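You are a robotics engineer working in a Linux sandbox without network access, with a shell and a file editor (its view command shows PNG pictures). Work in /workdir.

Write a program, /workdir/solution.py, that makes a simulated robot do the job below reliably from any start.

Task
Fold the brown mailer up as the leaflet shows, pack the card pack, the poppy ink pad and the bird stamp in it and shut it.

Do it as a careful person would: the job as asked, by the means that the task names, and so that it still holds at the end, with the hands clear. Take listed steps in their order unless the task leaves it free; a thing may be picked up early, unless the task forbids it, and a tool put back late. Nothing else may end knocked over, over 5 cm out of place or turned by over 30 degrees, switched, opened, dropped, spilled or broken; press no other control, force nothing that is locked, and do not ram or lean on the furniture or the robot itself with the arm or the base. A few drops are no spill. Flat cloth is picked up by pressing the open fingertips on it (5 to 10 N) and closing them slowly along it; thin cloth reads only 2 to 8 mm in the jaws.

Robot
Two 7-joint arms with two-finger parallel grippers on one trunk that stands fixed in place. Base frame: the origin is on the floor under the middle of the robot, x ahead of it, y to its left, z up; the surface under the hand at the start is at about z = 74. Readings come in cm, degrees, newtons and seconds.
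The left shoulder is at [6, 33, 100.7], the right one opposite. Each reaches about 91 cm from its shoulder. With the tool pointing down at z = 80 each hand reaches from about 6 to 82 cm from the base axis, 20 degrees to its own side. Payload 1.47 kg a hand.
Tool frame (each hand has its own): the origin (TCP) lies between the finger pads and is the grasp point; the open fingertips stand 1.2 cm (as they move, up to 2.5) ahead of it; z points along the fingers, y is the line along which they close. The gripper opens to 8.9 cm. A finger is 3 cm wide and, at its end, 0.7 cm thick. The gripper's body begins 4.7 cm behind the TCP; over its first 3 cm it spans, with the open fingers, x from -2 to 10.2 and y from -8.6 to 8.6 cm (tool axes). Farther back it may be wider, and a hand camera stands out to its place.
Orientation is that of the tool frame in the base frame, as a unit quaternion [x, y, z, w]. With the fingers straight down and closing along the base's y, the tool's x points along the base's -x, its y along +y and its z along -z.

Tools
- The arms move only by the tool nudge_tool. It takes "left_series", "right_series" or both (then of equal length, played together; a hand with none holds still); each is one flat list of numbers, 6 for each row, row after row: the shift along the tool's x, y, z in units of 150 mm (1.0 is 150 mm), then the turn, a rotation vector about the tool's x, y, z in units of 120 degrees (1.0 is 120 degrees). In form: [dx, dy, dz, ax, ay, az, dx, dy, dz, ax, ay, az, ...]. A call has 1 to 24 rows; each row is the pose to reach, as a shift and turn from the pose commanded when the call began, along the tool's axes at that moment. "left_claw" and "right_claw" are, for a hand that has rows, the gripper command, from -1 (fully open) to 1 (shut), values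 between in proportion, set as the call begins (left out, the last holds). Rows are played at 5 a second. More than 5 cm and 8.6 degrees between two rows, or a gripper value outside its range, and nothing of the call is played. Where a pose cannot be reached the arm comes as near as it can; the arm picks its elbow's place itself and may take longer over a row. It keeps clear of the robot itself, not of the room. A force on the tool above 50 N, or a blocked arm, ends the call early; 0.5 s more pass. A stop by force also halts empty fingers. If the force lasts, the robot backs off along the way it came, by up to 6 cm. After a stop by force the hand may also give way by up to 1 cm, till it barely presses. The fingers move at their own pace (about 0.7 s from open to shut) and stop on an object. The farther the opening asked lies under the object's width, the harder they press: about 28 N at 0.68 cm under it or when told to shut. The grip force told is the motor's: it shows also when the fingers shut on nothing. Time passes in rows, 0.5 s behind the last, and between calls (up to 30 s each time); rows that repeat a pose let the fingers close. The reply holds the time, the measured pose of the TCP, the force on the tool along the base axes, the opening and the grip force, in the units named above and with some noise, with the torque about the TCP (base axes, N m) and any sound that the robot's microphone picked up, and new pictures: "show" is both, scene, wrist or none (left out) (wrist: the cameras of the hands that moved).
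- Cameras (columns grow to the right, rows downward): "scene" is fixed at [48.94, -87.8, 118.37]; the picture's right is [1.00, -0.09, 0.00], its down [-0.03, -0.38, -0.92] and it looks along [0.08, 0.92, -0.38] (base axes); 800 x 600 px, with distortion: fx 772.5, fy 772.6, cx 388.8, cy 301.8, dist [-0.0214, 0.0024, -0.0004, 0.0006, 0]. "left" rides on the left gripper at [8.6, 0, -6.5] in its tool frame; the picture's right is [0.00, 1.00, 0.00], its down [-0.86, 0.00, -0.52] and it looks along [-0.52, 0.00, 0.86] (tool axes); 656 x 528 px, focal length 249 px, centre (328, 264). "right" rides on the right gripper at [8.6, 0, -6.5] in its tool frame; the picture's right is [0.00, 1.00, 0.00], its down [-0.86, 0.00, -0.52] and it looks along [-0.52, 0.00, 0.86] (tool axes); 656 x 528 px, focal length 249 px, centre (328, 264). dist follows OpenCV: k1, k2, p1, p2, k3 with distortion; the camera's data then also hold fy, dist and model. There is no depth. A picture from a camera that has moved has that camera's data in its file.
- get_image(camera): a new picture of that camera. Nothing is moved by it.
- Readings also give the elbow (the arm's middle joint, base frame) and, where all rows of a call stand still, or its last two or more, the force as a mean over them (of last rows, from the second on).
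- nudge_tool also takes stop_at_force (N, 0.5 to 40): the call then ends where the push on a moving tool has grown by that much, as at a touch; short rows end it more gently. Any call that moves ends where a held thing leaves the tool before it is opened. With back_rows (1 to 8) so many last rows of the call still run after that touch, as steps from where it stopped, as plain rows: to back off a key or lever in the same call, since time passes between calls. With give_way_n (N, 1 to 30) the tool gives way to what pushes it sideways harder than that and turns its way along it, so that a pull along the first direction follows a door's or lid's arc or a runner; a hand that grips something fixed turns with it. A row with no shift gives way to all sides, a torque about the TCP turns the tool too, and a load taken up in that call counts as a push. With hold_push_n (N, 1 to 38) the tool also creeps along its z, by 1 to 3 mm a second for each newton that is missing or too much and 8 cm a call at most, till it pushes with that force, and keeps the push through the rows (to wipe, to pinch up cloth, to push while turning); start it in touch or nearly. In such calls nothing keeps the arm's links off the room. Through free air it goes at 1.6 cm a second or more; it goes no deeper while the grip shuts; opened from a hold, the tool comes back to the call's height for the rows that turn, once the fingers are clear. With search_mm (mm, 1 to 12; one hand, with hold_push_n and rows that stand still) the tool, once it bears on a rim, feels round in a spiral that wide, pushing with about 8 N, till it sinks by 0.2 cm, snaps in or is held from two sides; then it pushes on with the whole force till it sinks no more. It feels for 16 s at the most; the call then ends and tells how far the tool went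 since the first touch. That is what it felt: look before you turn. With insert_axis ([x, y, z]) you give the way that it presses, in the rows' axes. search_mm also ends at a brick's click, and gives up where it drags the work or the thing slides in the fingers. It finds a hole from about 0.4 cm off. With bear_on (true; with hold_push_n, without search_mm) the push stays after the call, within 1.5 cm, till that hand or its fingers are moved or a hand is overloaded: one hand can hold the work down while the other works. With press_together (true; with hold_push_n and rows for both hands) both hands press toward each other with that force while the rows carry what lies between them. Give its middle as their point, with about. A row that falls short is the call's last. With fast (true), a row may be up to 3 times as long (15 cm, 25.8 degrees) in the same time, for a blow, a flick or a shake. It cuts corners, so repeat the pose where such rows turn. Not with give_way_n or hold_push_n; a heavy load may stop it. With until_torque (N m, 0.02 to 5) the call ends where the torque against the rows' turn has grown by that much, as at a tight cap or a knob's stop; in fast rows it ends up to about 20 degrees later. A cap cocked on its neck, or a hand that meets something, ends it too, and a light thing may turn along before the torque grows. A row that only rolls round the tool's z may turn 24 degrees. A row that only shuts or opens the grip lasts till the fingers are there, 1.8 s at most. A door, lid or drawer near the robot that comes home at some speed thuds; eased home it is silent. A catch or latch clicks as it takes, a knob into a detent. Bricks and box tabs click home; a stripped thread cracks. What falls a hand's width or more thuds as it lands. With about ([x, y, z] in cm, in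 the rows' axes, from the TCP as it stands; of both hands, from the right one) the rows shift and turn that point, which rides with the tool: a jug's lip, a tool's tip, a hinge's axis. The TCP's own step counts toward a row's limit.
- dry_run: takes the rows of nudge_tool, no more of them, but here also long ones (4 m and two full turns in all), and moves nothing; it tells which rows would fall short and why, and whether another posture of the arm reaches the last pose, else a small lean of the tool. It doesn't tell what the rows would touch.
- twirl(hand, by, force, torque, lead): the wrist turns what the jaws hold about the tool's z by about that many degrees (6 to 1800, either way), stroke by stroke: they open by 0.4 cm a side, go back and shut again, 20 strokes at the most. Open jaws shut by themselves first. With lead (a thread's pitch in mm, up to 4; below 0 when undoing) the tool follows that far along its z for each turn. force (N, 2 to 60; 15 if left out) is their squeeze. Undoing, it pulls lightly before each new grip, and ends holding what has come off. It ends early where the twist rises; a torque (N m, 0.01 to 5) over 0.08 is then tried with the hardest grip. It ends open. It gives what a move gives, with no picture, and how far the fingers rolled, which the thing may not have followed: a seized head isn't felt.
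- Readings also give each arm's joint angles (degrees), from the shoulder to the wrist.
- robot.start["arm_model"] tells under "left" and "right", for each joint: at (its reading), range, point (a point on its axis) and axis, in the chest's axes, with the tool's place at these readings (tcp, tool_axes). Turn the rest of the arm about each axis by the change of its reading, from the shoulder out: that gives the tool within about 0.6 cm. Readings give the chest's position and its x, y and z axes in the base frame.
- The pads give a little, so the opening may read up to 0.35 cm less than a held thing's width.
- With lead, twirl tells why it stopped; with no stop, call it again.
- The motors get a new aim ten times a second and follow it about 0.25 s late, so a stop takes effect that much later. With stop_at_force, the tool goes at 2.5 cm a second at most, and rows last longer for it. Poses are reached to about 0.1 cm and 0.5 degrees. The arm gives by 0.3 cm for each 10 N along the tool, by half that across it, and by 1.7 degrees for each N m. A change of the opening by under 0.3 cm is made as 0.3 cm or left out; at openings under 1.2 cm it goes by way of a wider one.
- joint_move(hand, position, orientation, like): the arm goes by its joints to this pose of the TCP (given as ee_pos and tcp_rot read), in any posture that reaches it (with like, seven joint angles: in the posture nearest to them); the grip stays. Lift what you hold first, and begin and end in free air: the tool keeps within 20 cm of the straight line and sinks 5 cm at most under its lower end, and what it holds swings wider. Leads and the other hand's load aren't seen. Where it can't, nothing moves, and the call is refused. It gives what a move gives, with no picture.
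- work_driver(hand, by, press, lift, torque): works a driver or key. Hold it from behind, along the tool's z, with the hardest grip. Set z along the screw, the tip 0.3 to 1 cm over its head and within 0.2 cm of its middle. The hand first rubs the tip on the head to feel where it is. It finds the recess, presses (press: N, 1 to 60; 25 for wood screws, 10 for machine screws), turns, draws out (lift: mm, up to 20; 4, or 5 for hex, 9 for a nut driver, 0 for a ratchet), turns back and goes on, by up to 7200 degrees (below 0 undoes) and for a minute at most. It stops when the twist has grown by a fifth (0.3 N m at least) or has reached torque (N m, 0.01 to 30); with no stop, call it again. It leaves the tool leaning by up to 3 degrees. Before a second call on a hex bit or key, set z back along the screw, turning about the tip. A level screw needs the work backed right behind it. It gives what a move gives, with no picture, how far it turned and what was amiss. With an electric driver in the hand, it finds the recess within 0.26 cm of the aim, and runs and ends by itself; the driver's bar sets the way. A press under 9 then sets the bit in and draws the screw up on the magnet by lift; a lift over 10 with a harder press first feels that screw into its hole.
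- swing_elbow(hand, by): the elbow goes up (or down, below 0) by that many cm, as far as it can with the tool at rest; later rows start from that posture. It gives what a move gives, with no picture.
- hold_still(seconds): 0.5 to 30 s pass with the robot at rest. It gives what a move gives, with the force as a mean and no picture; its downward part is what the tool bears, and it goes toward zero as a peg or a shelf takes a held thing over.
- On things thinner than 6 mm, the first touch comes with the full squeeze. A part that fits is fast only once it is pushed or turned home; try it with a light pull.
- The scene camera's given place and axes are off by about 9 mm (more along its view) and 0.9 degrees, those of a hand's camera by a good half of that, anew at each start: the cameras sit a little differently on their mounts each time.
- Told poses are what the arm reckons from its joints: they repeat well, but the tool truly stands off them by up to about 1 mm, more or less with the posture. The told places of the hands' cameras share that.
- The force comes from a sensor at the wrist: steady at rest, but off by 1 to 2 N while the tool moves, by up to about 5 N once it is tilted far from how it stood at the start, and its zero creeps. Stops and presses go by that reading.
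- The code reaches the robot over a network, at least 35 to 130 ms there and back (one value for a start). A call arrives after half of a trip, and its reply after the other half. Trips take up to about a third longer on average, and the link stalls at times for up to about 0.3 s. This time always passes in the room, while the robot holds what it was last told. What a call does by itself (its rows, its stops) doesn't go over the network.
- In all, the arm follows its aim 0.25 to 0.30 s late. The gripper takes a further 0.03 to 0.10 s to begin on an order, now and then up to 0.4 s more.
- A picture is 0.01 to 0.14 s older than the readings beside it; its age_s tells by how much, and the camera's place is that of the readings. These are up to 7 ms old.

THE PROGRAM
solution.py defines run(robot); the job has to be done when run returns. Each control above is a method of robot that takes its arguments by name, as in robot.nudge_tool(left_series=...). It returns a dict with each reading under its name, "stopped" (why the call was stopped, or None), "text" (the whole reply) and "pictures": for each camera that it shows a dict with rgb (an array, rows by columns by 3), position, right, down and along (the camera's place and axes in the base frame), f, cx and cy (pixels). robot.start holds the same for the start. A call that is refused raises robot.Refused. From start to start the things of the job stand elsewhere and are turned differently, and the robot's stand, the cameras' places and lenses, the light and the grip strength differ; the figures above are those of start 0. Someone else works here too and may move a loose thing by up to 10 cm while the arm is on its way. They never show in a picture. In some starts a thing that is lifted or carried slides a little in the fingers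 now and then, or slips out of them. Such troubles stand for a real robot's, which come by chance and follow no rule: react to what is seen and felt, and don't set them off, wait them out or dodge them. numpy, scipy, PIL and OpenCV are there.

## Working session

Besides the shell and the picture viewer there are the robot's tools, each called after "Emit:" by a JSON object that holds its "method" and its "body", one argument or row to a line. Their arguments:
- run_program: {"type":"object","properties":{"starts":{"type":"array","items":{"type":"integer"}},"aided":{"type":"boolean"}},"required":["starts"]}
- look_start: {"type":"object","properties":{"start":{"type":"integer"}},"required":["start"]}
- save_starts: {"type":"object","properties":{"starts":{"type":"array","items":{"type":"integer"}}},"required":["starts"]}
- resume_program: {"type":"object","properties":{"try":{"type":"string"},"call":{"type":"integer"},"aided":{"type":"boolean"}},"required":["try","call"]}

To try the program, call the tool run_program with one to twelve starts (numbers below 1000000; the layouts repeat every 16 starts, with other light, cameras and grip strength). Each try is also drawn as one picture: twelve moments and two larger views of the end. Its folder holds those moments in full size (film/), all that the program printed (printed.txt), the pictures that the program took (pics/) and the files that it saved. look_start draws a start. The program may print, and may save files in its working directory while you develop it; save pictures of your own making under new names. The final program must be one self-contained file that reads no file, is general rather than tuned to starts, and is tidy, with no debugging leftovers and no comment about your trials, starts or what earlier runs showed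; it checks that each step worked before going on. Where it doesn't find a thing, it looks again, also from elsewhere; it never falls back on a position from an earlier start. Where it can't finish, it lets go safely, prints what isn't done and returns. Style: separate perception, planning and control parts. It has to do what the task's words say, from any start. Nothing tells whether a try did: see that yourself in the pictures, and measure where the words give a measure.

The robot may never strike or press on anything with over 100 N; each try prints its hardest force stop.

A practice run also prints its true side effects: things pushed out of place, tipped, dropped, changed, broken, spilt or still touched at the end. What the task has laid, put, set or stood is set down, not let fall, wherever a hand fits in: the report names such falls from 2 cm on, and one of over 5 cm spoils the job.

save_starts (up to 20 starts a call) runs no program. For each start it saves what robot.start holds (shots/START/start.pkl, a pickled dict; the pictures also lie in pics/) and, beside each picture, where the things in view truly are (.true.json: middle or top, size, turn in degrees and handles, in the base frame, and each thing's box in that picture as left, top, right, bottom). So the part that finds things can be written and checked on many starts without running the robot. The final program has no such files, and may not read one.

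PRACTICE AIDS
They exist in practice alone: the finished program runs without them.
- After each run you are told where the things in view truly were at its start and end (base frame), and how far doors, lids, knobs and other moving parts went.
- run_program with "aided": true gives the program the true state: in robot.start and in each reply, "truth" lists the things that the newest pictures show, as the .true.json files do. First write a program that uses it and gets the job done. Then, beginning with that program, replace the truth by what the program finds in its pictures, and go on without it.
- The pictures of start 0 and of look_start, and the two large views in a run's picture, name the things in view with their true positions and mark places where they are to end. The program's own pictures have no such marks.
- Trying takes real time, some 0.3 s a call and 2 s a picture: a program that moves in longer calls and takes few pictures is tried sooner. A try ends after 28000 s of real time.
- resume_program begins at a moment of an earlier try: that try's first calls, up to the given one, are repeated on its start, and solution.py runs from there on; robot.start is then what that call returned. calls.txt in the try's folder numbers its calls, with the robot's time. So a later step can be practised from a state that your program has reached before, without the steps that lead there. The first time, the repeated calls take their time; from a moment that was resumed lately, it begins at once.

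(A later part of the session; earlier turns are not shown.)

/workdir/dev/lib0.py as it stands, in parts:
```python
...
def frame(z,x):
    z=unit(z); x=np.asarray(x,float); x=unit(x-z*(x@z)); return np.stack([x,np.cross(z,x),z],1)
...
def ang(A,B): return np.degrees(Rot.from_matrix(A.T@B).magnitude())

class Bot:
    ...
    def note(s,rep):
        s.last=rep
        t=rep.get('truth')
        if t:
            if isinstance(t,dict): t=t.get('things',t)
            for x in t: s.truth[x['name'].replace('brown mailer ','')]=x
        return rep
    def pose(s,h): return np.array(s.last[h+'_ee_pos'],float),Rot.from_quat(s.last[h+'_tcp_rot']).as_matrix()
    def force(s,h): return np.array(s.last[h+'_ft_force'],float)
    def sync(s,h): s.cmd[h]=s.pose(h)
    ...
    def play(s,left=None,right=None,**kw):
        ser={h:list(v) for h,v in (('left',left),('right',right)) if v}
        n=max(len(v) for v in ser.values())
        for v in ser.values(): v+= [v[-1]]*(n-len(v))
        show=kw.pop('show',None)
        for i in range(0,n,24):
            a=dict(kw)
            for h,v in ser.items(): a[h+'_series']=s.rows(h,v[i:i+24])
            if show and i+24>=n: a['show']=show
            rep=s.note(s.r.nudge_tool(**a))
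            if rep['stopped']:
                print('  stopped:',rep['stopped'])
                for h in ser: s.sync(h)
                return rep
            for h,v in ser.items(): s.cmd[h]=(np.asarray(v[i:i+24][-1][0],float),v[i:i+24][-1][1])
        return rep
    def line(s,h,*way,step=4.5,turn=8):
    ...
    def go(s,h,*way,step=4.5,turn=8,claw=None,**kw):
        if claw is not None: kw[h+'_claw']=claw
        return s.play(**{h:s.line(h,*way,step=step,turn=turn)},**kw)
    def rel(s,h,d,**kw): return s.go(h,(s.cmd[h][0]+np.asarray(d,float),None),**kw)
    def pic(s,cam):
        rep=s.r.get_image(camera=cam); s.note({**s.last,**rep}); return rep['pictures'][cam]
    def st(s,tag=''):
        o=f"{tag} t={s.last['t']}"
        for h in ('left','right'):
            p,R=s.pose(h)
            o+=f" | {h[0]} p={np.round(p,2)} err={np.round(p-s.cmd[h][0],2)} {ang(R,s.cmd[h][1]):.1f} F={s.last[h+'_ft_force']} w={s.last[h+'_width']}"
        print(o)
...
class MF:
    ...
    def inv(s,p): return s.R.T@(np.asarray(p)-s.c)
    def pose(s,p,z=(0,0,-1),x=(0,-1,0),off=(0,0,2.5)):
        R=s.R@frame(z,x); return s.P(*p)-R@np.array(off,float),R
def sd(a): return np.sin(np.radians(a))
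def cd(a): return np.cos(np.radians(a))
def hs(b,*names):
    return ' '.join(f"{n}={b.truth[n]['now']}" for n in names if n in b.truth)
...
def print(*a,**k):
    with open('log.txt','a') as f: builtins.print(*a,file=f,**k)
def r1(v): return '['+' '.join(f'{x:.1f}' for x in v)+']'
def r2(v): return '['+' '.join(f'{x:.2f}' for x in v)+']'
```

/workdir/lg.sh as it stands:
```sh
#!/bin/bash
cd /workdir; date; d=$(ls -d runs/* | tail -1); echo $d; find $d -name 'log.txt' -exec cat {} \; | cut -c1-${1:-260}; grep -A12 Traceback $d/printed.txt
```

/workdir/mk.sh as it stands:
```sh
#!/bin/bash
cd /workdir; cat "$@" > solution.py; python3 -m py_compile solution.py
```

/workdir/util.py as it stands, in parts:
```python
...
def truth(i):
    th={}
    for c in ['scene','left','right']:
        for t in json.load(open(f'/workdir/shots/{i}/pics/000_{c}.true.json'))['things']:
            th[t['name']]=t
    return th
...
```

```bash
cd /workdir; ./lg.sh
```

```text
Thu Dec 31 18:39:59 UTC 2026
runs/005_start15
start t 4.6 tip [5.92 -15.51 0.15] FR [-0.0 -0.1 -0.1] FL [-5.8 -6.4 19.8] front wall=0.0 [53.9, 23.4, 74.1] -89.0 0
edge t 6.0 tip [5.96 -14.75 0.00] FR [1.4 -3.1 0.4] FL [-3.5 -3.7 18.5] front wall=-0.0 [54.1, 23.3, 74.1] -89.0 0
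edge t 6.7 tip [5.97 -14.61 -0.03] FR [0.6 -3.4 -0.2] FL [-3.8 -4.2 20.0] front wall=0.1 [54.2, 23.3, 74.1] -88.0 0
edge t 7.5 tip [5.99 -14.55 -0.02] FR [2.0 -4.4 0.9] FL [-3.7 -3.9 19.7] front wall=0.0 [54.2, 23.3, 74.1] -88.0 0
a3 t 8.3 tip [5.99 -14.55 0.21] FR [1.3 -3.3 -0.8] FL [-3.7 -3.9 19.8] front wall=1.9 [54.2, 23.3, 74.1] -88.0 0
a6 t 9.0 tip [5.98 -14.52 0.55] FR [1.0 -3.1 -1.4] FL [-3.6 -3.6 19.7] front wall=4.4 [54.2, 23.3, 74.1] -88.0 0
a10 t 9.9 tip [5.94 -14.15 1.24] FR [-0.3 -0.1 -0.5] FL [-3.3 -3.2 19.6] front wall=0.4 [54.3, 23.2, 74.1] -88.0 0
```

```bash
cd /workdir; cat > dev/e2.py <<'E'
def run(robot):
    b=Bot(robot); m=MF(b)
    def log(tag):
        t=b.truth['brown mailer']
        p,R=b.pose('right')
        print(tag,'t',b.last['t'],'tip',r2(m.inv(p+R[:,2]*2.5)),'FR',r1(m.R.T@b.force('right')),'FL',r1(m.R.T@b.force('left')),hs(b,'front wall'),t['centre'],t['yaw'],t['tilt'])
    zl=(sd(25),0,-cd(25))
    b.play(left=b.line('left',m.pose((0,2,14),x=(1,0,0)),m.pose((0,2,1.5),zl,x=(0,1,0))),right=b.line('right',m.pose((22,-17,12))),left_claw=1,right_claw=1)
    b.go('left',m.pose((0,2,0.0),zl,x=(0,1,0)),step=0.5); b.st('press')
    b.go('right',m.pose((2.6,-15.3,2)));
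    b.go('right',m.pose((2.6,-15.3,0.1)),step=1); log('down')
    z=0.1
    y=-14.7
    b.go('right',m.pose((2.6,y,z)),step=0.3); log('edge')
    while (m.R.T@b.force('right'))[1]>-5 and y<-14.0:
        y+=0.1; b.go('right',m.pose((2.6,y,z))); log('edge')
    r=-6.15-(y+1.5)
    for a in [3,6,10,15,20,30,40]:
        b.go('right',m.pose((2.6,-6.15-r*cd(a)-1.5,z+r*sd(a))),step=0.5); log(f'a{a}')
        if a==15 and b.truth['front wall']['now']<3: return
    for y in [-11,-9,-7.5,-6,-5]:
        b.go('right',m.pose((2.6,y,4),z=(0,sd(25),-cd(25))),step=1); log(f'y{y}')
    for y in [-6,-7.5,-9,-11,-13,-15]:
        b.go('right',m.pose((2.6,y,4),z=(0,sd(25),-cd(25))),step=2); log(f'y{y}')
    for k in range(2):
        b.note(robot.hold_still(seconds=4)); log('wait')
E
./mk.sh dev/lib0.py dev/e2.py
```

```text
(no output)
```

Emit:
{"method": "run_program", "body": {
  "starts": [15],
  "aided": true
}}

```text
start 15: the program ran to its end; ended at 20 s after 17 calls; force stops 0; side effects: order box is still touched; picture: runs/006_start15/film.png
truly, at the start (base frame, cm): brown mailer middle [53.7, 23.5, 74.1], turned -89.0 degrees; card pack middle [70.5, -16.4, 75.2], turned -80.0 degrees; brown mailer inside top [54.1, 23.5, 74.3], turned -89.0 degrees; poppy ink pad middle [61.6, -17.6, 75.2], turned -87.0 degrees; bird stamp middle [53.2, -18.7, 75.3], turned -77.0 degrees; brown mailer front wall middle [44.0, 23.3, 74.1], turned to 0.0 degrees (shut 90.0, open 0.0); brown mailer left front ear middle [43.9, 35.6, 74.1], turned to -0.0 degrees (shut 90.0, open 0.0); brown mailer left outer wall middle [53.5, 37.0, 74.1], turned to 0.0 degrees (shut 90.0, open 0.0); brown mailer right front ear middle [44.2, 11.1, 74.1], turned to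 -0.0 degrees (shut 90.0, open 0.0); brown mailer left wall top middle [53.5, 40.9, 74.1], turned to 0.0 degrees (shut 90.0, open 0.0); brown mailer right outer wall middle [53.9, 10.0, 74.1], turned to 0.0 degrees (shut 90.0, open 0.0); brown mailer back wall middle [63.5, 23.6, 74.1], turned to -0.0 degrees (shut 90.0, open 0.0); order tray middle [62.1, -17.5, 74.6], turned -83.0 degrees; brown mailer left inner wall middle [53.4, 44.9, 74.1], turned to 0.0 degrees (shut 90.0, open 0.0); brown mailer left back ear middle [63.2, 35.9, 74.1], turned to 0.0 degrees (shut 90.0, open 0.0); brown mailer right inner wall middle [54.0, 2.1, 74.1], turned to 0.0 degrees (shut 90.0, open 0.0)
truly, at the end (base frame, cm): brown mailer middle [53.8, 23.5, 74.1], turned -89.0 degrees; card pack middle [70.5, -16.4, 75.2], turned -80.0 degrees; brown mailer inside top [54.2, 23.5, 74.3], turned -89.0 degrees; poppy ink pad middle [61.6, -17.6, 75.2], turned -87.0 degrees; bird stamp middle [53.2, -18.7, 75.3], turned -77.0 degrees; brown mailer front wall middle [44.0, 23.4, 74.2], turned to 0.0 degrees (shut 90.0, open 0.0); brown mailer back wall middle [63.6, 23.6, 74.1], turned to 0.0 degrees (shut 90.0, open 0.0); brown mailer right front ear middle [44.3, 11.1, 74.2], turned to 0.0 degrees (shut 90.0, open 0.0); brown mailer left outer wall middle [53.6, 37.0, 74.1], turned to 0.0 degrees (shut 90.0, open 0.0); brown mailer left back ear middle [63.3, 35.9, 74.2], turned to 0.0 degrees (shut 90.0, open 0.0); brown mailer right outer wall middle [54.0, 10.0, 74.2], turned to 0.0 degrees (shut 90.0, open 0.0); brown mailer right back ear middle [63.6, 11.3, 74.2], turned to 0.0 degrees (shut 90.0, open 0.0); brown mailer left front ear middle [44.0, 35.6, 74.2], turned to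 0.0 degrees (shut 90.0, open 0.0); brown mailer left wall top middle [53.6, 41.0, 74.1], turned to -0.0 degrees (shut 90.0, open 0.0); brown mailer lid middle [73.2, 23.7, 74.1], turned to -0.0 degrees (shut 90.0, open 0.0); brown mailer right wall top middle [54.0, 6.0, 74.2], turned to -0.0 degrees (shut 90.0, open 0.0)
truly, parts that move: brown mailer front wall turns from 90 (shut) to 0 (open) degrees: 0 at the start, 0 to 0 on the way, 0 at the end; brown mailer left front ear turns from 90 (shut) to 0 (open) degrees: -0 at the start, -0 to -0 on the way, 0 at the end; brown mailer left outer wall turns from 90 (shut) to 0 (open) degrees: 0 at the start, 0 to 0 on the way, 0 at the end; brown mailer right front ear turns from 90 (shut) to 0 (open) degrees: -0 at the start, -0 to -0 on the way, 0 at the end; brown mailer left wall top turns from 90 (shut) to 0 (open) degrees: 0 at the start, 0 to 0 on the way, -0 at the end; brown mailer right outer wall turns from 90 (shut) to 0 (open) degrees: 0 at the start, 0 to 0 on the way, 0 at the end; brown mailer back wall turns from 90 (shut) to 0 (open) degrees: -0 at the start, -0 to -0 on the way, 0 at the end; brown mailer left inner wall turns from 90 (shut) to 0 (open) degrees: 0 at the start, 0 to 0 on the way, 0 at the end
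```

```bash
cd /workdir; ./lg.sh
```

```text
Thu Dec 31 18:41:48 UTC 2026
runs/006_start15
press t=6.6 | l p=[55.66 24.62 76.6 ] err=[-0.02  0.03  0.33] 0.3 F=[-2.4, -0.7, 7.4] w=0.0 | r p=[37.05  1.18 88.5 ] err=[-0.04 -0.03  0.  ] 0.1 F=[-0.2, 0.2, -0.2] w=0.0
down t 9.2 tip [4.54 -15.51 1.11] FR [-0.2 0.0 -0.5] FL [0.5 -2.2 7.4] front wall=0.0 [53.8, 23.5, 74.1] -89.0 0
edge t 10.4 tip [4.57 -14.85 1.07] FR [-0.1 0.0 -0.4] FL [0.1 -2.0 6.9] front wall=0.0 [53.8, 23.5, 74.1] -89.0 0
edge t 11.2 tip [4.59 -14.86 1.05] FR [-0.1 -0.2 -0.4] FL [0.2 -2.3 7.2] front wall=0.0 [53.8, 23.5, 74.1] -89.0 0
edge t 12.0 tip [4.54 -14.77 1.06] FR [0.1 0.2 -0.1] FL [0.3 -2.3 7.3] front wall=0.0 [53.8, 23.5, 74.1] -89.0 0
edge t 12.7 tip [4.52 -14.62 1.10] FR [0.2 -0.2 -0.1] FL [0.3 -2.2 7.1] front wall=0.0 [53.8, 23.5, 74.1] -89.0 0
edge t 13.5 tip [4.58 -14.51 1.04] FR [-0.0 -0.3 -0.4] FL [0.2 -2.3 7.1] front wall=0.0 [53.8, 23.5, 74.1] -89.0 0
edge t 14.3 tip [4.53 -14.39 1.09] FR [-0.2 -0.2 -0.1] FL [0.2 -2.2 7.2] front wall=0.0 [53.8, 23.5, 74.1] -89.0 0
edge t 15.0 tip [4.57 -14.30 1.11] FR [-0.1 -0.2 -0.2] FL [0.1 -2.0 7.1] front wall=0.0 [53.8, 23.5, 74.1] -89.0 0
edge t 15.8 tip [4.54 -14.19 1.10] FR [-0.2 0.0 -0.1] FL [0.1 -2.2 7.3] front wall=0.0 [53.8, 23.5, 74.1] -89.0 0
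edge t 16.6 tip [4.62 -14.10 1.12] FR [-0.5 0.1 -0.2] FL [0.2 -2.2 7.0] front wall=0.0 [53.8, 23.5, 74.1] -89.0 0
a3 t 17.3 tip [4.50 -14.06 1.44] FR [-0.2 0.0 -0.2] FL [0.3 -2.0 7.0] front wall=0.0 [53.8, 23.5, 74.1] -89.0 0
a6 t 18.1 tip [4.50 -14.08 1.75] FR [-0.0 -0.1 -0.5] FL [0.2 -2.2 7.2] front wall=0.0 [53.8, 23.5, 74.1] -89.0 0
a10 t 18.9 tip [4.56 -13.98 2.15] FR [-0.3 -0.1 -0.2] FL [0.2 -2.1 7.0] front wall=0.0 [53.8, 23.5, 74.1] -89.0 0
a15 t 19.8 tip [4.53 -13.88 2.48] FR [-0.0 -0.1 -0.2] FL [0.2 -2.1 7.1] front wall=0.0 [53.8, 23.5, 74.1] -89.0 0
```

```bash
cd /workdir; cat > dev/e3.py <<'E'
def run(robot):
    b=Bot(robot); m=MF(b)
    rows=b.rows('right',b.line('right',m.pose((2.6,-15.3,2))))
    rep=robot.dry_run(right_series=rows); print({k:v for k,v in rep.items() if k!='truth'})
    rep=b.go('right',m.pose((2.6,-15.3,2))); print(rep['text']); print(list(rep.keys()))
    b.pic('scene')
    rep=b.go('right',m.pose((2.6,-15.3,2))); b.st()
    for z in [(0,0,-1),(-sd(20),0,-cd(20)),(0,sd(25),-cd(25)),(-sd(20),sd(25),-1)]:
        b.sync('right')
        rows=b.rows('right',[m.pose((15,-15,5),z=z),m.pose((2.6,-15,0),z=z),m.pose((0,-12,0),z=z),m.pose((0,-9,3),z=z),m.pose((0,-6,3),z=z),m.pose((0,-3,3),z=z)])
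        t=time.time();print(robot.dry_run(right_series=rows)['text'],time.time()-t)
E
./mk.sh dev/lib0.py dev/e3.py
```

```text
(no output)
```

Emit:
{"method": "resume_program", "body": {
  "try": "006_start15",
  "call": 3
}}

```text
start 15: the program crashed; ended at 8 s after 0 calls; force stops 0; side effects: order box is still touched; picture: runs/007_start15/film.png
truly, at the start (base frame, cm): brown mailer middle [53.7, 23.5, 74.1], turned -89.0 degrees; card pack middle [70.5, -16.4, 75.2], turned -80.0 degrees; brown mailer inside top [54.1, 23.5, 74.3], turned -89.0 degrees; poppy ink pad middle [61.6, -17.6, 75.2], turned -87.0 degrees; bird stamp middle [53.2, -18.7, 75.3], turned -77.0 degrees; brown mailer front wall middle [44.0, 23.3, 74.1], turned to 0.0 degrees (shut 90.0, open 0.0); brown mailer left front ear middle [43.9, 35.6, 74.1], turned to -0.0 degrees (shut 90.0, open 0.0); brown mailer left outer wall middle [53.5, 37.0, 74.1], turned to 0.0 degrees (shut 90.0, open 0.0); brown mailer right front ear middle [44.2, 11.1, 74.1], turned to -0.0 degrees (shut 90.0, open 0.0); brown mailer left wall top middle [53.5, 40.9, 74.1], turned to 0.0 degrees (shut 90.0, open 0.0); brown mailer right outer wall middle [53.9, 10.0, 74.1], turned to 0.0 degrees (shut 90.0, open 0.0); brown mailer back wall middle [63.5, 23.6, 74.1], turned to -0.0 degrees (shut 90.0, open 0.0); order tray middle [62.1, -17.5, 74.6], turned -83.0 degrees; brown mailer left inner wall middle [53.4, 44.9, 74.1], turned to 0.0 degrees (shut 90.0, open 0.0); brown mailer left back ear middle [63.2, 35.9, 74.1], turned to 0.0 degrees (shut 90.0, open 0.0); brown mailer right inner wall middle [54.0, 2.1, 74.1], turned to 0.0 degrees (shut 90.0, open 0.0)
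truly, at the end (base frame, cm): brown mailer middle [53.8, 23.5, 74.1], turned -89.0 degrees; card pack middle [70.5, -16.4, 75.2], turned -80.0 degrees; brown mailer inside top [54.2, 23.5, 74.3], turned -89.0 degrees; poppy ink pad middle [61.6, -17.6, 75.2], turned -87.0 degrees; bird stamp middle [53.2, -18.7, 75.3], turned -77.0 degrees; brown mailer back wall middle [63.6, 23.6, 74.2], turned to 0.0 degrees (shut 90.0, open 0.0); brown mailer front wall middle [44.0, 23.4, 74.2], turned to 0.0 degrees (shut 90.0, open 0.0); brown mailer right front ear middle [44.3, 11.1, 74.2], turned to 0.0 degrees (shut 90.0, open 0.0); brown mailer left outer wall middle [53.6, 37.0, 74.2], turned to 0.0 degrees (shut 90.0, open 0.0); brown mailer left back ear middle [63.3, 35.9, 74.2], turned to 0.0 degrees (shut 90.0, open 0.0); brown mailer right outer wall middle [54.0, 10.0, 74.2], turned to 0.0 degrees (shut 90.0, open 0.0); brown mailer right back ear middle [63.6, 11.3, 74.2], turned to 0.0 degrees (shut 90.0, open 0.0); brown mailer left front ear middle [44.0, 35.6, 74.2], turned to 0.0 degrees (shut 90.0, open 0.0); brown mailer left wall top middle [53.6, 41.0, 74.2], turned to -0.0 degrees (shut 90.0, open 0.0); brown mailer lid middle [73.2, 23.7, 74.2], turned to -0.0 degrees (shut 90.0, open 0.0); brown mailer right wall top middle [54.0, 6.0, 74.2], turned to 0.0 degrees (shut 90.0, open 0.0)
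truly, parts that move: brown mailer front wall turns from 90 (shut) to 0 (open) degrees: 0 at the start, 0 to 0 on the way, 0 at the end; brown mailer left front ear turns from 90 (shut) to 0 (open) degrees: -0 at the start, -0 to -0 on the way, 0 at the end; brown mailer left outer wall turns from 90 (shut) to 0 (open) degrees: 0 at the start, 0 to 0 on the way, 0 at the end; brown mailer right front ear turns from 90 (shut) to 0 (open) degrees: -0 at the start, -0 to -0 on the way, 0 at the end; brown mailer left wall top turns from 90 (shut) to 0 (open) degrees: 0 at the start, 0 to 0 on the way, -0 at the end; brown mailer right outer wall turns from 90 (shut) to 0 (open) degrees: 0 at the start, 0 to 0 on the way, 0 at the end; brown mailer back wall turns from 90 (shut) to 0 (open) degrees: -0 at the start, -0 to -0 on the way, 0 at the end; brown mailer left inner wall turns from 90 (shut) to 0 (open) degrees: 0 at the start, 0 to 0 on the way, 0 at the end
Traceback (most recent call last):
  File "solution.py", line 90, in run
    b=Bot(robot); m=MF(b)
                    ~~^^^
  File "solution.py", line 74, in __init__
    m=b.truth['brown mailer']; s.c=np.array([m['centre'][0],m['centre'][1],74.0]); s.R=rot([0,0,1],m['yaw'])
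      ~~~~~~~^^^^^^^^^^^^^^^^
KeyError: 'brown mailer'
```

```bash
cd /workdir; ./lg.sh 700; cat runs/006_start15/calls.txt | head -5
```

```text
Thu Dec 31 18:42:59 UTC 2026
runs/007_start15
Traceback (most recent call last):
  File "solution.py", line 90, in run
    b=Bot(robot); m=MF(b)
                    ~~^^^
  File "solution.py", line 74, in __init__
    m=b.truth['brown mailer']; s.c=np.array([m['centre'][0],m['centre'][1],74.0]); s.R=rot([0,0,1],m['yaw'])
      ~~~~~~~^^^^^^^^^^^^^^^^
KeyError: 'brown mailer'
1 5.4 s nudge_tool
2 6.6 s nudge_tool
3 8.3 s nudge_tool
4 9.2 s nudge_tool
5 10.4 s nudge_tool
```

Emit:
{"method": "resume_program", "body": {
  "try": "006_start15",
  "call": 3,
  "aided": true
}}

```text
start 15: the program ran to its end; ended at 10 s after 8 calls; force stops 0; side effects: order box is still touched; picture: runs/008_start15/film.png
truly, at the start (base frame, cm): brown mailer middle [53.7, 23.5, 74.1], turned -89.0 degrees; card pack middle [70.5, -16.4, 75.2], turned -80.0 degrees; brown mailer inside top [54.1, 23.5, 74.3], turned -89.0 degrees; poppy ink pad middle [61.6, -17.6, 75.2], turned -87.0 degrees; bird stamp middle [53.2, -18.7, 75.3], turned -77.0 degrees; brown mailer front wall middle [44.0, 23.3, 74.1], turned to 0.0 degrees (shut 90.0, open 0.0); brown mailer left front ear middle [43.9, 35.6, 74.1], turned to -0.0 degrees (shut 90.0, open 0.0); brown mailer left outer wall middle [53.5, 37.0, 74.1], turned to 0.0 degrees (shut 90.0, open 0.0); brown mailer right front ear middle [44.2, 11.1, 74.1], turned to -0.0 degrees (shut 90.0, open 0.0); brown mailer left wall top middle [53.5, 40.9, 74.1], turned to 0.0 degrees (shut 90.0, open 0.0); brown mailer right outer wall middle [53.9, 10.0, 74.1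], turned to 0.0 degrees (shut 90.0, open 0.0); brown mailer back wall middle [63.5, 23.6, 74.1], turned to -0.0 degrees (shut 90.0, open 0.0); order tray middle [62.1, -17.5, 74.6], turned -83.0 degrees; brown mailer left inner wall middle [53.4, 44.9, 74.1], turned to 0.0 degrees (shut 90.0, open 0.0); brown mailer left back ear middle [63.2, 35.9, 74.1], turned to 0.0 degrees (shut 90.0, open 0.0); brown mailer right inner wall middle [54.0, 2.1, 74.1], turned to 0.0 degrees (shut 90.0, open 0.0)
truly, at the end (base frame, cm): brown mailer middle [53.8, 23.5, 74.1], turned -89.0 degrees; card pack middle [70.5, -16.4, 75.2], turned -80.0 degrees; brown mailer inside top [54.2, 23.5, 74.3], turned -89.0 degrees; poppy ink pad middle [61.6, -17.6, 75.2], turned -87.0 degrees; bird stamp middle [53.2, -18.7, 75.3], turned -77.0 degrees; brown mailer back wall middle [63.6, 23.6, 74.2], turned to 0.0 degrees (shut 90.0, open 0.0); brown mailer front wall middle [44.0, 23.4, 74.2], turned to 0.0 degrees (shut 90.0, open 0.0); brown mailer right front ear middle [44.3, 11.1, 74.2], turned to 0.0 degrees (shut 90.0, open 0.0); brown mailer left outer wall middle [53.6, 37.0, 74.2], turned to 0.0 degrees (shut 90.0, open 0.0); brown mailer left back ear middle [63.3, 35.9, 74.2], turned to 0.0 degrees (shut 90.0, open 0.0); brown mailer right outer wall middle [54.0, 10.0, 74.2], turned to 0.0 degrees (shut 90.0, open 0.0); brown mailer right back ear middle [63.6, 11.3, 74.2], turned to 0.0 degrees (shut 90.0, open 0.0); brown mailer left front ear middle [44.0, 35.6, 74.2], turned to 0.0 degrees (shut 90.0, open 0.0); brown mailer left wall top middle [53.6, 41.0, 74.2], turned to -0.0 degrees (shut 90.0, open 0.0); brown mailer lid middle [73.2, 23.7, 74.2], turned to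 -0.0 degrees (shut 90.0, open 0.0); brown mailer right wall top middle [54.0, 6.0, 74.2], turned to 0.0 degrees (shut 90.0, open 0.0)
truly, parts that move: brown mailer front wall turns from 90 (shut) to 0 (open) degrees: 0 at the start, 0 to 0 on the way, 0 at the end; brown mailer left front ear turns from 90 (shut) to 0 (open) degrees: -0 at the start, -0 to -0 on the way, 0 at the end; brown mailer left outer wall turns from 90 (shut) to 0 (open) degrees: 0 at the start, 0 to 0 on the way, 0 at the end; brown mailer right front ear turns from 90 (shut) to 0 (open) degrees: -0 at the start, -0 to -0 on the way, 0 at the end; brown mailer left wall top turns from 90 (shut) to 0 (open) degrees: 0 at the start, 0 to 0 on the way, -0 at the end; brown mailer right outer wall turns from 90 (shut) to 0 (open) degrees: 0 at the start, 0 to 0 on the way, 0 at the end; brown mailer back wall turns from 90 (shut) to 0 (open) degrees: -0 at the start, -0 to -0 on the way, 0 at the end; brown mailer left inner wall turns from 90 (shut) to 0 (open) degrees: 0 at the start, 0 to 0 on the way, 0 at the end
```

```bash
cd /workdir; ./lg.sh 500
```

```text
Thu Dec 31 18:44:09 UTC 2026
runs/008_start15
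{'stopped': None, 'text': 'right hand would fall short: row 1 (row 1: the arm would meet the other arm; short by 2.2 cm and 0.0 degrees; no clear posture reaches the last pose from here; it does with the tool turned by [0.0, 15.0, 0.0] degrees about the base axes)', 'right hand would fall short': 'row 1 (row 1: the arm would meet the other arm; short by 2.2 cm and 0.0 degrees; no clear posture reaches the last pose from here; it does with the tool turned by [0.0, 15.0, 0.0] degrees about the bas
t: 9.1
left_ee_pos: [55.73, 24.65, 76.61]
left_tcp_rot: [0.976, 0.008, 0.002, 0.218]
left_ft_force: [-2.3, -0.5, 7.3]
left_wrist_torque: [-0.04, 0.04, 0.02]
left_width: 0.0
left_grasp_force: 18.5
left_joint angles: [49.7, 41.3, -54.5, 116.7, 70.9, 63.3, -46.0]
left_elbow: [23.21, 19.2, 120.69]
right_ee_pos: [38.26, 18.69, 79.48]
right_tcp_rot: [-0.008, 1.0, -0.001, 0.0]
right_ft_force: [-0.2, 0.1, -0.4]
right_wrist_torque: [-0.01, -0.04, -0.01]
right_width: 0.0
right_grasp_force: 19.0
right_joint angles: [82.8, 43.1, -31.4, 91.0, 26.3, 53.5, -138.5]
right_elbow: [11.6, -10.21, 118.99]
right hand out of reach, approached as far as the arm can: row 1 (row 1: the arm would meet the other arm; short by 2.2 cm and 0.0 degrees)
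right joints allow a turn about the tool's z of: [0.0, 0.0]
chest position: [-0.03, -0.01, 100.71]
chest axes: [[1.0, 0.0, 0.0002], [0.0, 1.0, 0.0001], [-0.0002, -0.0001, 1.0]]
['stopped', 'text', 't', 'left_ee_pos', 'left_tcp_rot', 'left_ft_force', 'left_wrist_torque', 'left_width', 'left_grasp_force', 'left_joint angles', 'left_elbow', 'right_ee_pos', 'right_tcp_rot', 'right_ft_force', 'right_wrist_torque', 'right_width', 'right_grasp_force', 'right_joint angles', 'right_elbow', 'right hand out of reach, approached as far as the arm can', "right joints allow a turn about the tool's z of", 'chest position', 'chest axes', 'truth', 'pictures']
 t=9.9 | l p=[55.73 24.65 76.61] err=[0. 0. 0.] 0.0 F=[-2.2, -0.5, 7.3] w=0.0 | r p=[38.26 18.69 79.48] err=[-0.29 -1.94  0.98] 0.1 F=[-0.2, 0.1, -0.3] w=0.0
right hand would fall short: row 3, 4, 5, 6 (row 3: the arm would meet the other arm; short by 2.1 cm and 0.0 degrees; no clear posture reaches the last pose from here; it does with the tool turned by [15.0, 0.0, 0.0] degrees about the base axes) 0.21346759796142578
every row is in reach 0.11203646659851074
right hand would fall short: row 6 (row 6: the arm would meet the other arm; short by 2.5 cm and 0.0 degrees; no clear posture reaches the last pose from here; it does with the tool turned by [9.0, 11.0, 5.0] degrees about the base axes) 0.18638062477111816
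every row is in reach 0.12342190742492676
```

```bash
cd /workdir; python3 - <<'E'
s=open('dev/lib0.py').read()
s=s.replace("""            for h,v in ser.items(): s.cmd[h]=(np.asarray(v[i:i+24][-1][0],float),v[i:i+24][-1][1])
""","""            for h,v in ser.items():
                s.cmd[h]=(np.asarray(v[i:i+24][-1][0],float),v[i:i+24][-1][1])
                for k in rep:
                    if k.startswith(h+' hand'):
                        print('  SHORT',k[:25],rep[k])
                        if np.linalg.norm(s.pose(h)[0]-s.cmd[h][0])>0.3 or ang(s.pose(h)[1],s.cmd[h][1])>1.5: s.sync(h)
""")
s=s.replace("print('  stopped:',rep['stopped'])","print('  stopped:',rep['stopped'][:110])")
open('dev/lib0.py','w').write(s)
E
cat > dev/e2.py <<'E'
def run(robot):
    b=Bot(robot); m=MF(b)
    def log(tag):
        t=b.truth['brown mailer']
        p,R=b.pose('right')
        print(tag,'t',b.last['t'],'tip',r2(m.inv(p+R[:,2]*2.5)),'FR',r1(m.R.T@b.force('right')),'FL',r1(m.R.T@b.force('left')),hs(b,'front wall'),t['centre'],t['yaw'],t['tilt'])
    b.rel('left',(0,0,-0.25))
    zr=(-sd(25),0,-cd(25)); o=(0,-0.7,2.5)
    rp=lambda x,y,z: m.pose((x,y,z),z=zr,off=(0,0.7*s,2.5))
    R=m.R@frame(zr,(0,-1,0)); s=1 if R[2,1]<0 else -1
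    b.go('right',rp(2.6,-15.3,2));
    b.go('right',rp(2.6,-15.3,0.1),step=1); log('down')
    z=0.1
    y=-14.7
    b.go('right',rp(2.6,y,z),step=0.3); log('edge')
    while (m.R.T@b.force('right'))[1]>-5 and y<-14.0:
        y+=0.1; b.go('right',rp(2.6,y,z)); log('edge')
    r=-6.15-(y+1.5)
    for a in [3,6,10,15,20,30,40]:
        b.go('right',rp(2.6,-6.15-r*cd(a)-1.5,z+r*sd(a)),step=0.5); log(f'a{a}')
        if a==15 and b.truth['front wall']['now']<3: return
    for y in [-11,-9,-7.5,-6,-5,-4]:
        b.go('right',m.pose((2.6,y,4),z=(-sd(25),sd(25),-cd(25))),step=1); log(f'y{y}')
    for y in [-5,-6,-7.5,-9,-11,-13,-15]:
        b.go('right',m.pose((2.6,y,4),z=(-sd(25),sd(25),-cd(25))),step=2); log(f'y{y}')
    for k in range(2):
        b.note(robot.hold_still(seconds=4)); log('wait')
E
./mk.sh dev/lib0.py dev/e2.py
```

```text
(no output)
```

Emit:
{"method": "resume_program", "body": {
  "try": "006_start15",
  "call": 3,
  "aided": true
}}

```text
start 15: the program ran to its end; ended at 21 s after 15 calls; force stops 0; side effects: order box is still touched; picture: runs/009_start15/film.png
truly, at the start (base frame, cm): brown mailer middle [53.7, 23.5, 74.1], turned -89.0 degrees; card pack middle [70.5, -16.4, 75.2], turned -80.0 degrees; brown mailer inside top [54.1, 23.5, 74.3], turned -89.0 degrees; poppy ink pad middle [61.6, -17.6, 75.2], turned -87.0 degrees; bird stamp middle [53.2, -18.7, 75.3], turned -77.0 degrees; brown mailer front wall middle [44.0, 23.3, 74.1], turned to 0.0 degrees (shut 90.0, open 0.0); brown mailer left front ear middle [43.9, 35.6, 74.1], turned to -0.0 degrees (shut 90.0, open 0.0); brown mailer left outer wall middle [53.5, 37.0, 74.1], turned to 0.0 degrees (shut 90.0, open 0.0); brown mailer right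 front ear middle [44.2, 11.1, 74.1], turned to -0.0 degrees (shut 90.0, open 0.0); brown mailer left wall top middle [53.5, 40.9, 74.1], turned to 0.0 degrees (shut 90.0, open 0.0); brown mailer right outer wall middle [53.9, 10.0, 74.1], turned to 0.0 degrees (shut 90.0, open 0.0); brown mailer back wall middle [63.5, 23.6, 74.1], turned to -0.0 degrees (shut 90.0, open 0.0); order tray middle [62.1, -17.5, 74.6], turned -83.0 degrees; brown mailer left inner wall middle [53.4, 44.9, 74.1], turned to 0.0 degrees (shut 90.0, open 0.0); brown mailer left back ear middle [63.2, 35.9, 74.1], turned to 0.0 degrees (shut 90.0, open 0.0); brown mailer right inner wall middle [54.0, 2.1, 74.1], turned to 0.0 degrees (shut 90.0, open 0.0)
truly, at the end (base frame, cm): brown mailer middle [54.3, 23.6, 74.1], turned -89.0 degrees; card pack middle [70.5, -16.4, 75.2], turned -80.0 degrees; brown mailer inside top [54.7, 23.6, 74.3], turned -89.0 degrees; poppy ink pad middle [61.6, -17.6, 75.2], turned -87.0 degrees; bird stamp middle [53.2, -18.7, 75.3], turned -77.0 degrees; brown mailer front wall middle [44.5, 23.4, 74.2], turned to 0.0 degrees (shut 90.0, open 0.0); brown mailer back wall middle [64.1, 23.8, 74.2], turned to 0.0 degrees (shut 90.0, open 0.0); brown mailer right front ear middle [44.8, 11.2, 74.2], turned to 0.0 degrees (shut 90.0, open 0.0); brown mailer left outer wall middle [54.0, 37.1, 74.2], turned to 0.0 degrees (shut 90.0, open 0.0); brown mailer left back ear middle [63.7, 36.0, 74.2], turned to 0.0 degrees (shut 90.0, open 0.0); brown mailer right outer wall middle [54.5, 10.1, 74.1], turned to 0.0 degrees (shut 90.0, open 0.0); brown mailer right back ear middle [64.2, 11.5, 74.2], turned to 0.0 degrees (shut 90.0, open 0.0); brown mailer left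 front ear middle [44.4, 35.7, 74.2], turned to 0.0 degrees (shut 90.0, open 0.0); brown mailer left wall top middle [54.0, 41.1, 74.2], turned to 0.0 degrees (shut 90.0, open 0.0); brown mailer lid middle [73.7, 24.0, 74.2], turned to -0.0 degrees (shut 90.0, open 0.0); brown mailer right wall top middle [54.6, 6.1, 74.1], turned to 0.0 degrees (shut 90.0, open 0.0)
truly, parts that move: brown mailer front wall turns from 90 (shut) to 0 (open) degrees: 0 at the start, 0 to 7.6 on the way, 0 at the end; brown mailer left front ear turns from 90 (shut) to 0 (open) degrees: -0 at the start, -0 to -0 on the way, 0 at the end; brown mailer left outer wall turns from 90 (shut) to 0 (open) degrees: 0 at the start, 0 to 0 on the way, 0 at the end; brown mailer right front ear turns from 90 (shut) to 0 (open) degrees: -0 at the start, -0 to -0 on the way, 0 at the end; brown mailer left wall top turns from 90 (shut) to 0 (open) degrees: 0 at the start, 0 to 0 on the way, 0 at the end; brown mailer right outer wall turns from 90 (shut) to 0 (open) degrees: 0 at the start, 0 to 0 on the way, 0 at the end; brown mailer back wall turns from 90 (shut) to 0 (open) degrees: -0 at the start, -0 to -0 on the way, 0 at the end; brown mailer left inner wall turns from 90 (shut) to 0 (open) degrees: 0 at the start, 0 to 0 on the way, 0 at the end
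```

```bash
cd /workdir; ./lg.sh 500
```

```text
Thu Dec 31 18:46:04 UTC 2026
runs/009_start15
down t 11.4 tip [1.93 -15.34 0.44] FR [-0.3 0.0 -0.4] FL [0.5 -2.8 11.5] front wall=0.0 [53.8, 23.5, 74.1] -89.0 0
edge t 12.5 tip [1.98 -14.91 0.39] FR [1.0 -2.9 0.5] FL [0.4 -1.9 10.8] front wall=-0.0 [53.8, 23.5, 74.1] -89.0 0
edge t 13.3 tip [1.90 -14.88 0.37] FR [0.7 -2.8 -0.2] FL [-0.0 -2.5 12.5] front wall=0.0 [53.9, 23.5, 74.1] -89.0 0
edge t 14.1 tip [1.90 -14.79 0.35] FR [0.1 -3.2 -0.6] FL [0.2 -1.5 10.2] front wall=0.0 [53.9, 23.5, 74.1] -89.0 0
edge t 14.8 tip [1.85 -14.74 0.32] FR [-0.2 -3.4 -0.9] FL [-0.0 -0.6 10.2] front wall=0.0 [54.0, 23.5, 74.1] -89.0 0
edge t 15.6 tip [1.89 -14.71 0.33] FR [-0.3 -4.0 -0.4] FL [0.0 0.0 9.9] front wall=0.0 [54.0, 23.5, 74.1] -89.0 0
edge t 16.4 tip [1.86 -14.65 0.33] FR [1.1 -4.4 -0.1] FL [-0.3 0.7 9.6] front wall=-0.0 [54.1, 23.6, 74.1] -89.0 0
edge t 17.1 tip [1.86 -14.53 0.31] FR [0.8 -4.7 -0.2] FL [-0.1 0.8 10.4] front wall=-0.0 [54.2, 23.6, 74.1] -89.0 0
edge t 17.9 tip [1.84 -14.49 0.34] FR [0.9 -5.1 -0.3] FL [-0.4 1.4 10.3] front wall=-0.0 [54.2, 23.6, 74.1] -89.0 0
a3 t 18.7 tip [1.86 -14.47 0.58] FR [0.9 -4.9 -0.8] FL [-0.5 1.3 10.5] front wall=1.8 [54.2, 23.6, 74.1] -89.0 0
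a6 t 19.5 tip [1.86 -14.40 0.88] FR [0.6 -5.0 -1.1] FL [-0.4 1.5 10.2] front wall=4.2 [54.3, 23.6, 74.1] -89.0 0
a10 t 20.2 tip [1.88 -14.29 1.32] FR [0.0 -3.9 -2.2] FL [-0.3 1.4 10.3] front wall=7.6 [54.3, 23.6, 74.1] -89.0 0
a15 t 21.2 tip [1.94 -13.78 2.06] FR [-0.1 0.1 -0.2] FL [-0.4 1.7 10.2] front wall=0.0 [54.3, 23.6, 74.1] -89.0 0
```

```bash
cd /workdir; cat > dev/e2.py <<'E'
def run(robot):
    b=Bot(robot); m=MF(b)
    def log(tag):
        t=b.truth['brown mailer']
        p,R=b.pose('right')
        print(tag,'t',b.last['t'],'tip',r2(m.inv(p+R[:,2]*2.5)),'FR',r1(m.R.T@b.force('right')),'FL',r1(m.R.T@b.force('left')),hs(b,'front wall'),t['centre'],t['yaw'],t['tilt'])
    b.rel('left',(0,0,-0.8),step=0.4)
    zr=(-sd(25),0,-cd(25)); o=(0,-0.7,2.5)
    rp=lambda x,y,z: m.pose((x,y,z),z=zr,off=(0,0.7*s,2.5))
    R=m.R@frame(zr,(0,-1,0)); s=1 if R[2,1]<0 else -1
    b.go('right',rp(2.6,-15.3,2));
    b.go('right',rp(2.6,-15.3,0.1),step=1); log('down')
    z=0.1
    y=-14.2
    b.go('right',rp(2.6,y,z),step=0.3); log('edge')
    while (m.R.T@b.force('right'))[1]>-9 and y<-13.0:
        y+=0.2; b.go('right',rp(2.6,y,z)); log('edge')
    for a in [5,10,14,18,22,26,30,40]:
        b.go('right',rp(2.6,y+7.25*(1-cd(a)),z+7.25*sd(a)),step=0.5); log(f'a{a}')
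        if a==18 and b.truth['front wall']['now']<3: return
    for y in [-9,-7.5,-6,-5,-4]:
        b.go('right',m.pose((2.6,y,4),z=(-sd(25),sd(25),-cd(25))),step=1); log(f'y{y}')
    for y in [-5,-6,-7.5,-9,-11,-13,-15]:
        b.go('right',m.pose((2.6,y,4),z=(-sd(25),sd(25),-cd(25))),step=2); log(f'y{y}')
    for k in range(2):
        b.note(robot.hold_still(seconds=4)); log('wait')
E
./mk.sh dev/lib0.py dev/e2.py
```

```text
(no output)
```

Emit:
{"method": "resume_program", "body": {
  "try": "006_start15",
  "call": 3,
  "aided": true
}}

```text
start 15: the program ran to its end; ended at 20 s after 12 calls; force stops 0; side effects: order box is still touched; picture: runs/010_start15/film.png
truly, at the start (base frame, cm): brown mailer middle [53.7, 23.5, 74.1], turned -89.0 degrees; card pack middle [70.5, -16.4, 75.2], turned -80.0 degrees; brown mailer inside top [54.1, 23.5, 74.3], turned -89.0 degrees; poppy ink pad middle [61.6, -17.6, 75.2], turned -87.0 degrees; bird stamp middle [53.2, -18.7, 75.3], turned -77.0 degrees; brown mailer front wall middle [44.0, 23.3, 74.1], turned to 0.0 degrees (shut 90.0, open 0.0); brown mailer left front ear middle [43.9, 35.6, 74.1], turned to -0.0 degrees (shut 90.0, open 0.0); brown mailer left outer wall middle [53.5, 37.0, 74.1], turned to 0.0 degrees (shut 90.0, open 0.0); brown mailer right front ear middle [44.2, 11.1, 74.1], turned to -0.0 degrees (shut 90.0, open 0.0); brown mailer left wall top middle [53.5, 40.9, 74.1], turned to 0.0 degrees (shut 90.0, open 0.0); brown mailer right outer wall middle [53.9, 10.0, 74.1], turned to 0.0 degrees (shut 90.0, open 0.0); brown mailer back wall middle [63.5, 23.6, 74.1], turned to -0.0 degrees (shut 90.0, open 0.0); order tray middle [62.1, -17.5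, 74.6], turned -83.0 degrees; brown mailer left inner wall middle [53.4, 44.9, 74.1], turned to 0.0 degrees (shut 90.0, open 0.0); brown mailer left back ear middle [63.2, 35.9, 74.1], turned to 0.0 degrees (shut 90.0, open 0.0); brown mailer right inner wall middle [54.0, 2.1, 74.1], turned to 0.0 degrees (shut 90.0, open 0.0)
truly, at the end (base frame, cm): brown mailer middle [54.5, 23.7, 74.1], turned -89.0 degrees; card pack middle [70.5, -16.4, 75.2], turned -80.0 degrees; brown mailer inside top [54.9, 23.7, 74.3], turned -89.0 degrees; poppy ink pad middle [61.6, -17.6, 75.2], turned -87.0 degrees; bird stamp middle [53.2, -18.7, 75.3], turned -77.0 degrees; brown mailer front wall middle [44.7, 23.5, 74.1], turned to 0.0 degrees (shut 90.0, open 0.0); brown mailer back wall middle [64.3, 23.8, 74.2], turned to 0.0 degrees (shut 90.0, open 0.0); brown mailer right front ear middle [45.1, 11.2, 74.2], turned to 0.0 degrees (shut 90.0, open 0.0); brown mailer left outer wall middle [54.3, 37.2, 74.2], turned to 0.0 degrees (shut 90.0, open 0.0); brown mailer left back ear middle [64.0, 36.1, 74.2], turned to 0.0 degrees (shut 90.0, open 0.0); brown mailer right outer wall middle [54.8, 10.2, 74.2], turned to 0.0 degrees (shut 90.0, open 0.0); brown mailer right back ear middle [64.4, 11.6, 74.2], turned to 0.0 degrees (shut 90.0, open 0.0); brown mailer left front ear middle [44.6, 35.8, 74.2], turned to 0.0 degrees (shut 90.0, open 0.0); brown mailer left wall top middle [54.2, 41.2, 74.2], turned to 0.0 degrees (shut 90.0, open 0.0); brown mailer lid middle [74.0, 24.0, 74.2], turned to -0.0 degrees (shut 90.0, open 0.0); brown mailer right wall top middle [54.8, 6.2, 74.2], turned to 0.0 degrees (shut 90.0, open 0.0)
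truly, parts that move: brown mailer front wall turns from 90 (shut) to 0 (open) degrees: 0 at the start, 0 to 3.3 on the way, 0 at the end; brown mailer left front ear turns from 90 (shut) to 0 (open) degrees: -0 at the start, -0 to -0 on the way, 0 at the end; brown mailer left outer wall turns from 90 (shut) to 0 (open) degrees: 0 at the start, 0 to 0 on the way, 0 at the end; brown mailer right front ear turns from 90 (shut) to 0 (open) degrees: -0 at the start, -0 to -0 on the way, 0 at the end; brown mailer left wall top turns from 90 (shut) to 0 (open) degrees: 0 at the start, 0 to 0 on the way, 0 at the end; brown mailer right outer wall turns from 90 (shut) to 0 (open) degrees: 0 at the start, 0 to 0 on the way, 0 at the end; brown mailer back wall turns from 90 (shut) to 0 (open) degrees: -0 at the start, -0 to -0 on the way, 0 at the end; brown mailer left inner wall turns from 90 (shut) to 0 (open) degrees: 0 at the start, 0 to 0 on the way, 0 at the end
```

```bash
cd /workdir; ./lg.sh 500
```

```text
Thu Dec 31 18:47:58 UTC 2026
runs/010_start15
down t 11.6 tip [1.86 -15.38 0.42] FR [0.2 0.4 -0.2] FL [-0.0 -8.2 23.7] front wall=0.0 [53.8, 23.5, 74.1] -89.0 0
edge t 12.9 tip [1.90 -14.70 0.36] FR [1.8 -5.3 1.0] FL [-0.9 -4.2 21.4] front wall=-0.0 [54.0, 23.6, 74.1] -89.0 0
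edge t 13.7 tip [1.89 -14.58 0.34] FR [1.5 -6.0 0.7] FL [-1.1 -2.6 20.6] front wall=-0.0 [54.1, 23.6, 74.1] -89.0 0
edge t 14.5 tip [1.83 -14.49 0.33] FR [1.7 -7.5 0.9] FL [-1.5 -1.6 20.0] front wall=-0.0 [54.2, 23.6, 74.1] -89.0 0
edge t 15.2 tip [1.85 -14.35 0.36] FR [1.2 -7.5 0.9] FL [-1.8 -0.7 19.7] front wall=-0.0 [54.3, 23.6, 74.1] -89.0 0
edge t 16.0 tip [1.78 -14.22 0.34] FR [2.2 -9.1 1.6] FL [-2.3 0.4 18.6] front wall=-0.0 [54.5, 23.7, 74.1] -89.0 0
a5 t 17.0 tip [1.81 -14.15 0.76] FR [1.0 -8.0 -0.9] FL [-1.9 0.9 18.5] front wall=3.3 [54.5, 23.7, 74.1] -89.0 0
a10 t 18.1 tip [1.93 -13.36 1.69] FR [-0.1 0.1 -0.7] FL [-2.0 0.4 19.3] front wall=-0.0 [54.5, 23.7, 74.1] -89.0 0
a14 t 19.1 tip [1.93 -13.26 2.24] FR [0.0 0.0 -0.5] FL [-2.0 0.5 19.2] front wall=0.0 [54.5, 23.7, 74.1] -89.0 0
a18 t 20.0 tip [1.99 -13.09 2.67] FR [0.2 -0.1 -0.4] FL [-2.0 0.5 18.8] front wall=0.0 [54.5, 23.7, 74.1] -89.0 0
```

```bash
cd /workdir; cat > dev/e2.py <<'E'
def run(robot):
    b=Bot(robot); m=MF(b)
    def log(tag):
        t=b.truth['brown mailer']
        p,R=b.pose('right')
        print(tag,'t',b.last['t'],'tip',r2(m.inv(p+R@off)),'FR',r1(m.R.T@b.force('right')),'FL',r1(m.R.T@b.force('left')),hs(b,'front wall'),t['centre'],t['yaw'],t['tilt'])
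    zl=(0.6,-0.25,-0.75)
    Rr=frame((0,sd(4),-cd(4)),(1,0,0)); s=-1 if Rr[1,1]>0 else 1
    off=np.array([0,4.45*s,1.2])
    def rp(x,y,z,t=4): return m.pose((x,y,z),z=(0,sd(t),-cd(t)),x=(1,0,0),off=off)
    b.play(left=b.line('left',m.pose((0,2,14),x=(1,0,0)),m.pose((2,3,1.5),zl,x=(0,1,0))),left_claw=1)
    p,R=rp(22,-17,15)
    b.note(robot.joint_move(hand='right',position=list(p),orientation=list(Rot.from_matrix(R).as_quat()))); b.sync('right'); b.st('jm'); print(b.last['right_joint angles'])
    b.go('left',m.pose((2,3,-0.8),zl,x=(0,1,0)),step=0.5); b.st('press')
    b.go('right',rp(4,-14.2,2));
    b.go('right',rp(4,-14.2,0.1),step=1); log('down')
    z=0.1
    y=-12.8
    b.go('right',rp(4,y,z),step=0.3); log('edge')
    while (m.R.T@b.force('right'))[1]>-7 and y<-11.5:
        y+=0.2; b.go('right',rp(4,y,z)); log('edge')
    for a in [5,8,11,14,18,22,26,30,40,50]:
        b.go('right',rp(4,y+7.25*(1-cd(a)),z+7.25*sd(a),4+a*0.3),step=0.5); log(f'a{a}')
        if a==18 and b.truth['front wall']['now']<3: return
E
./mk.sh dev/lib0.py dev/e2.py
```

```text
(no output)
```

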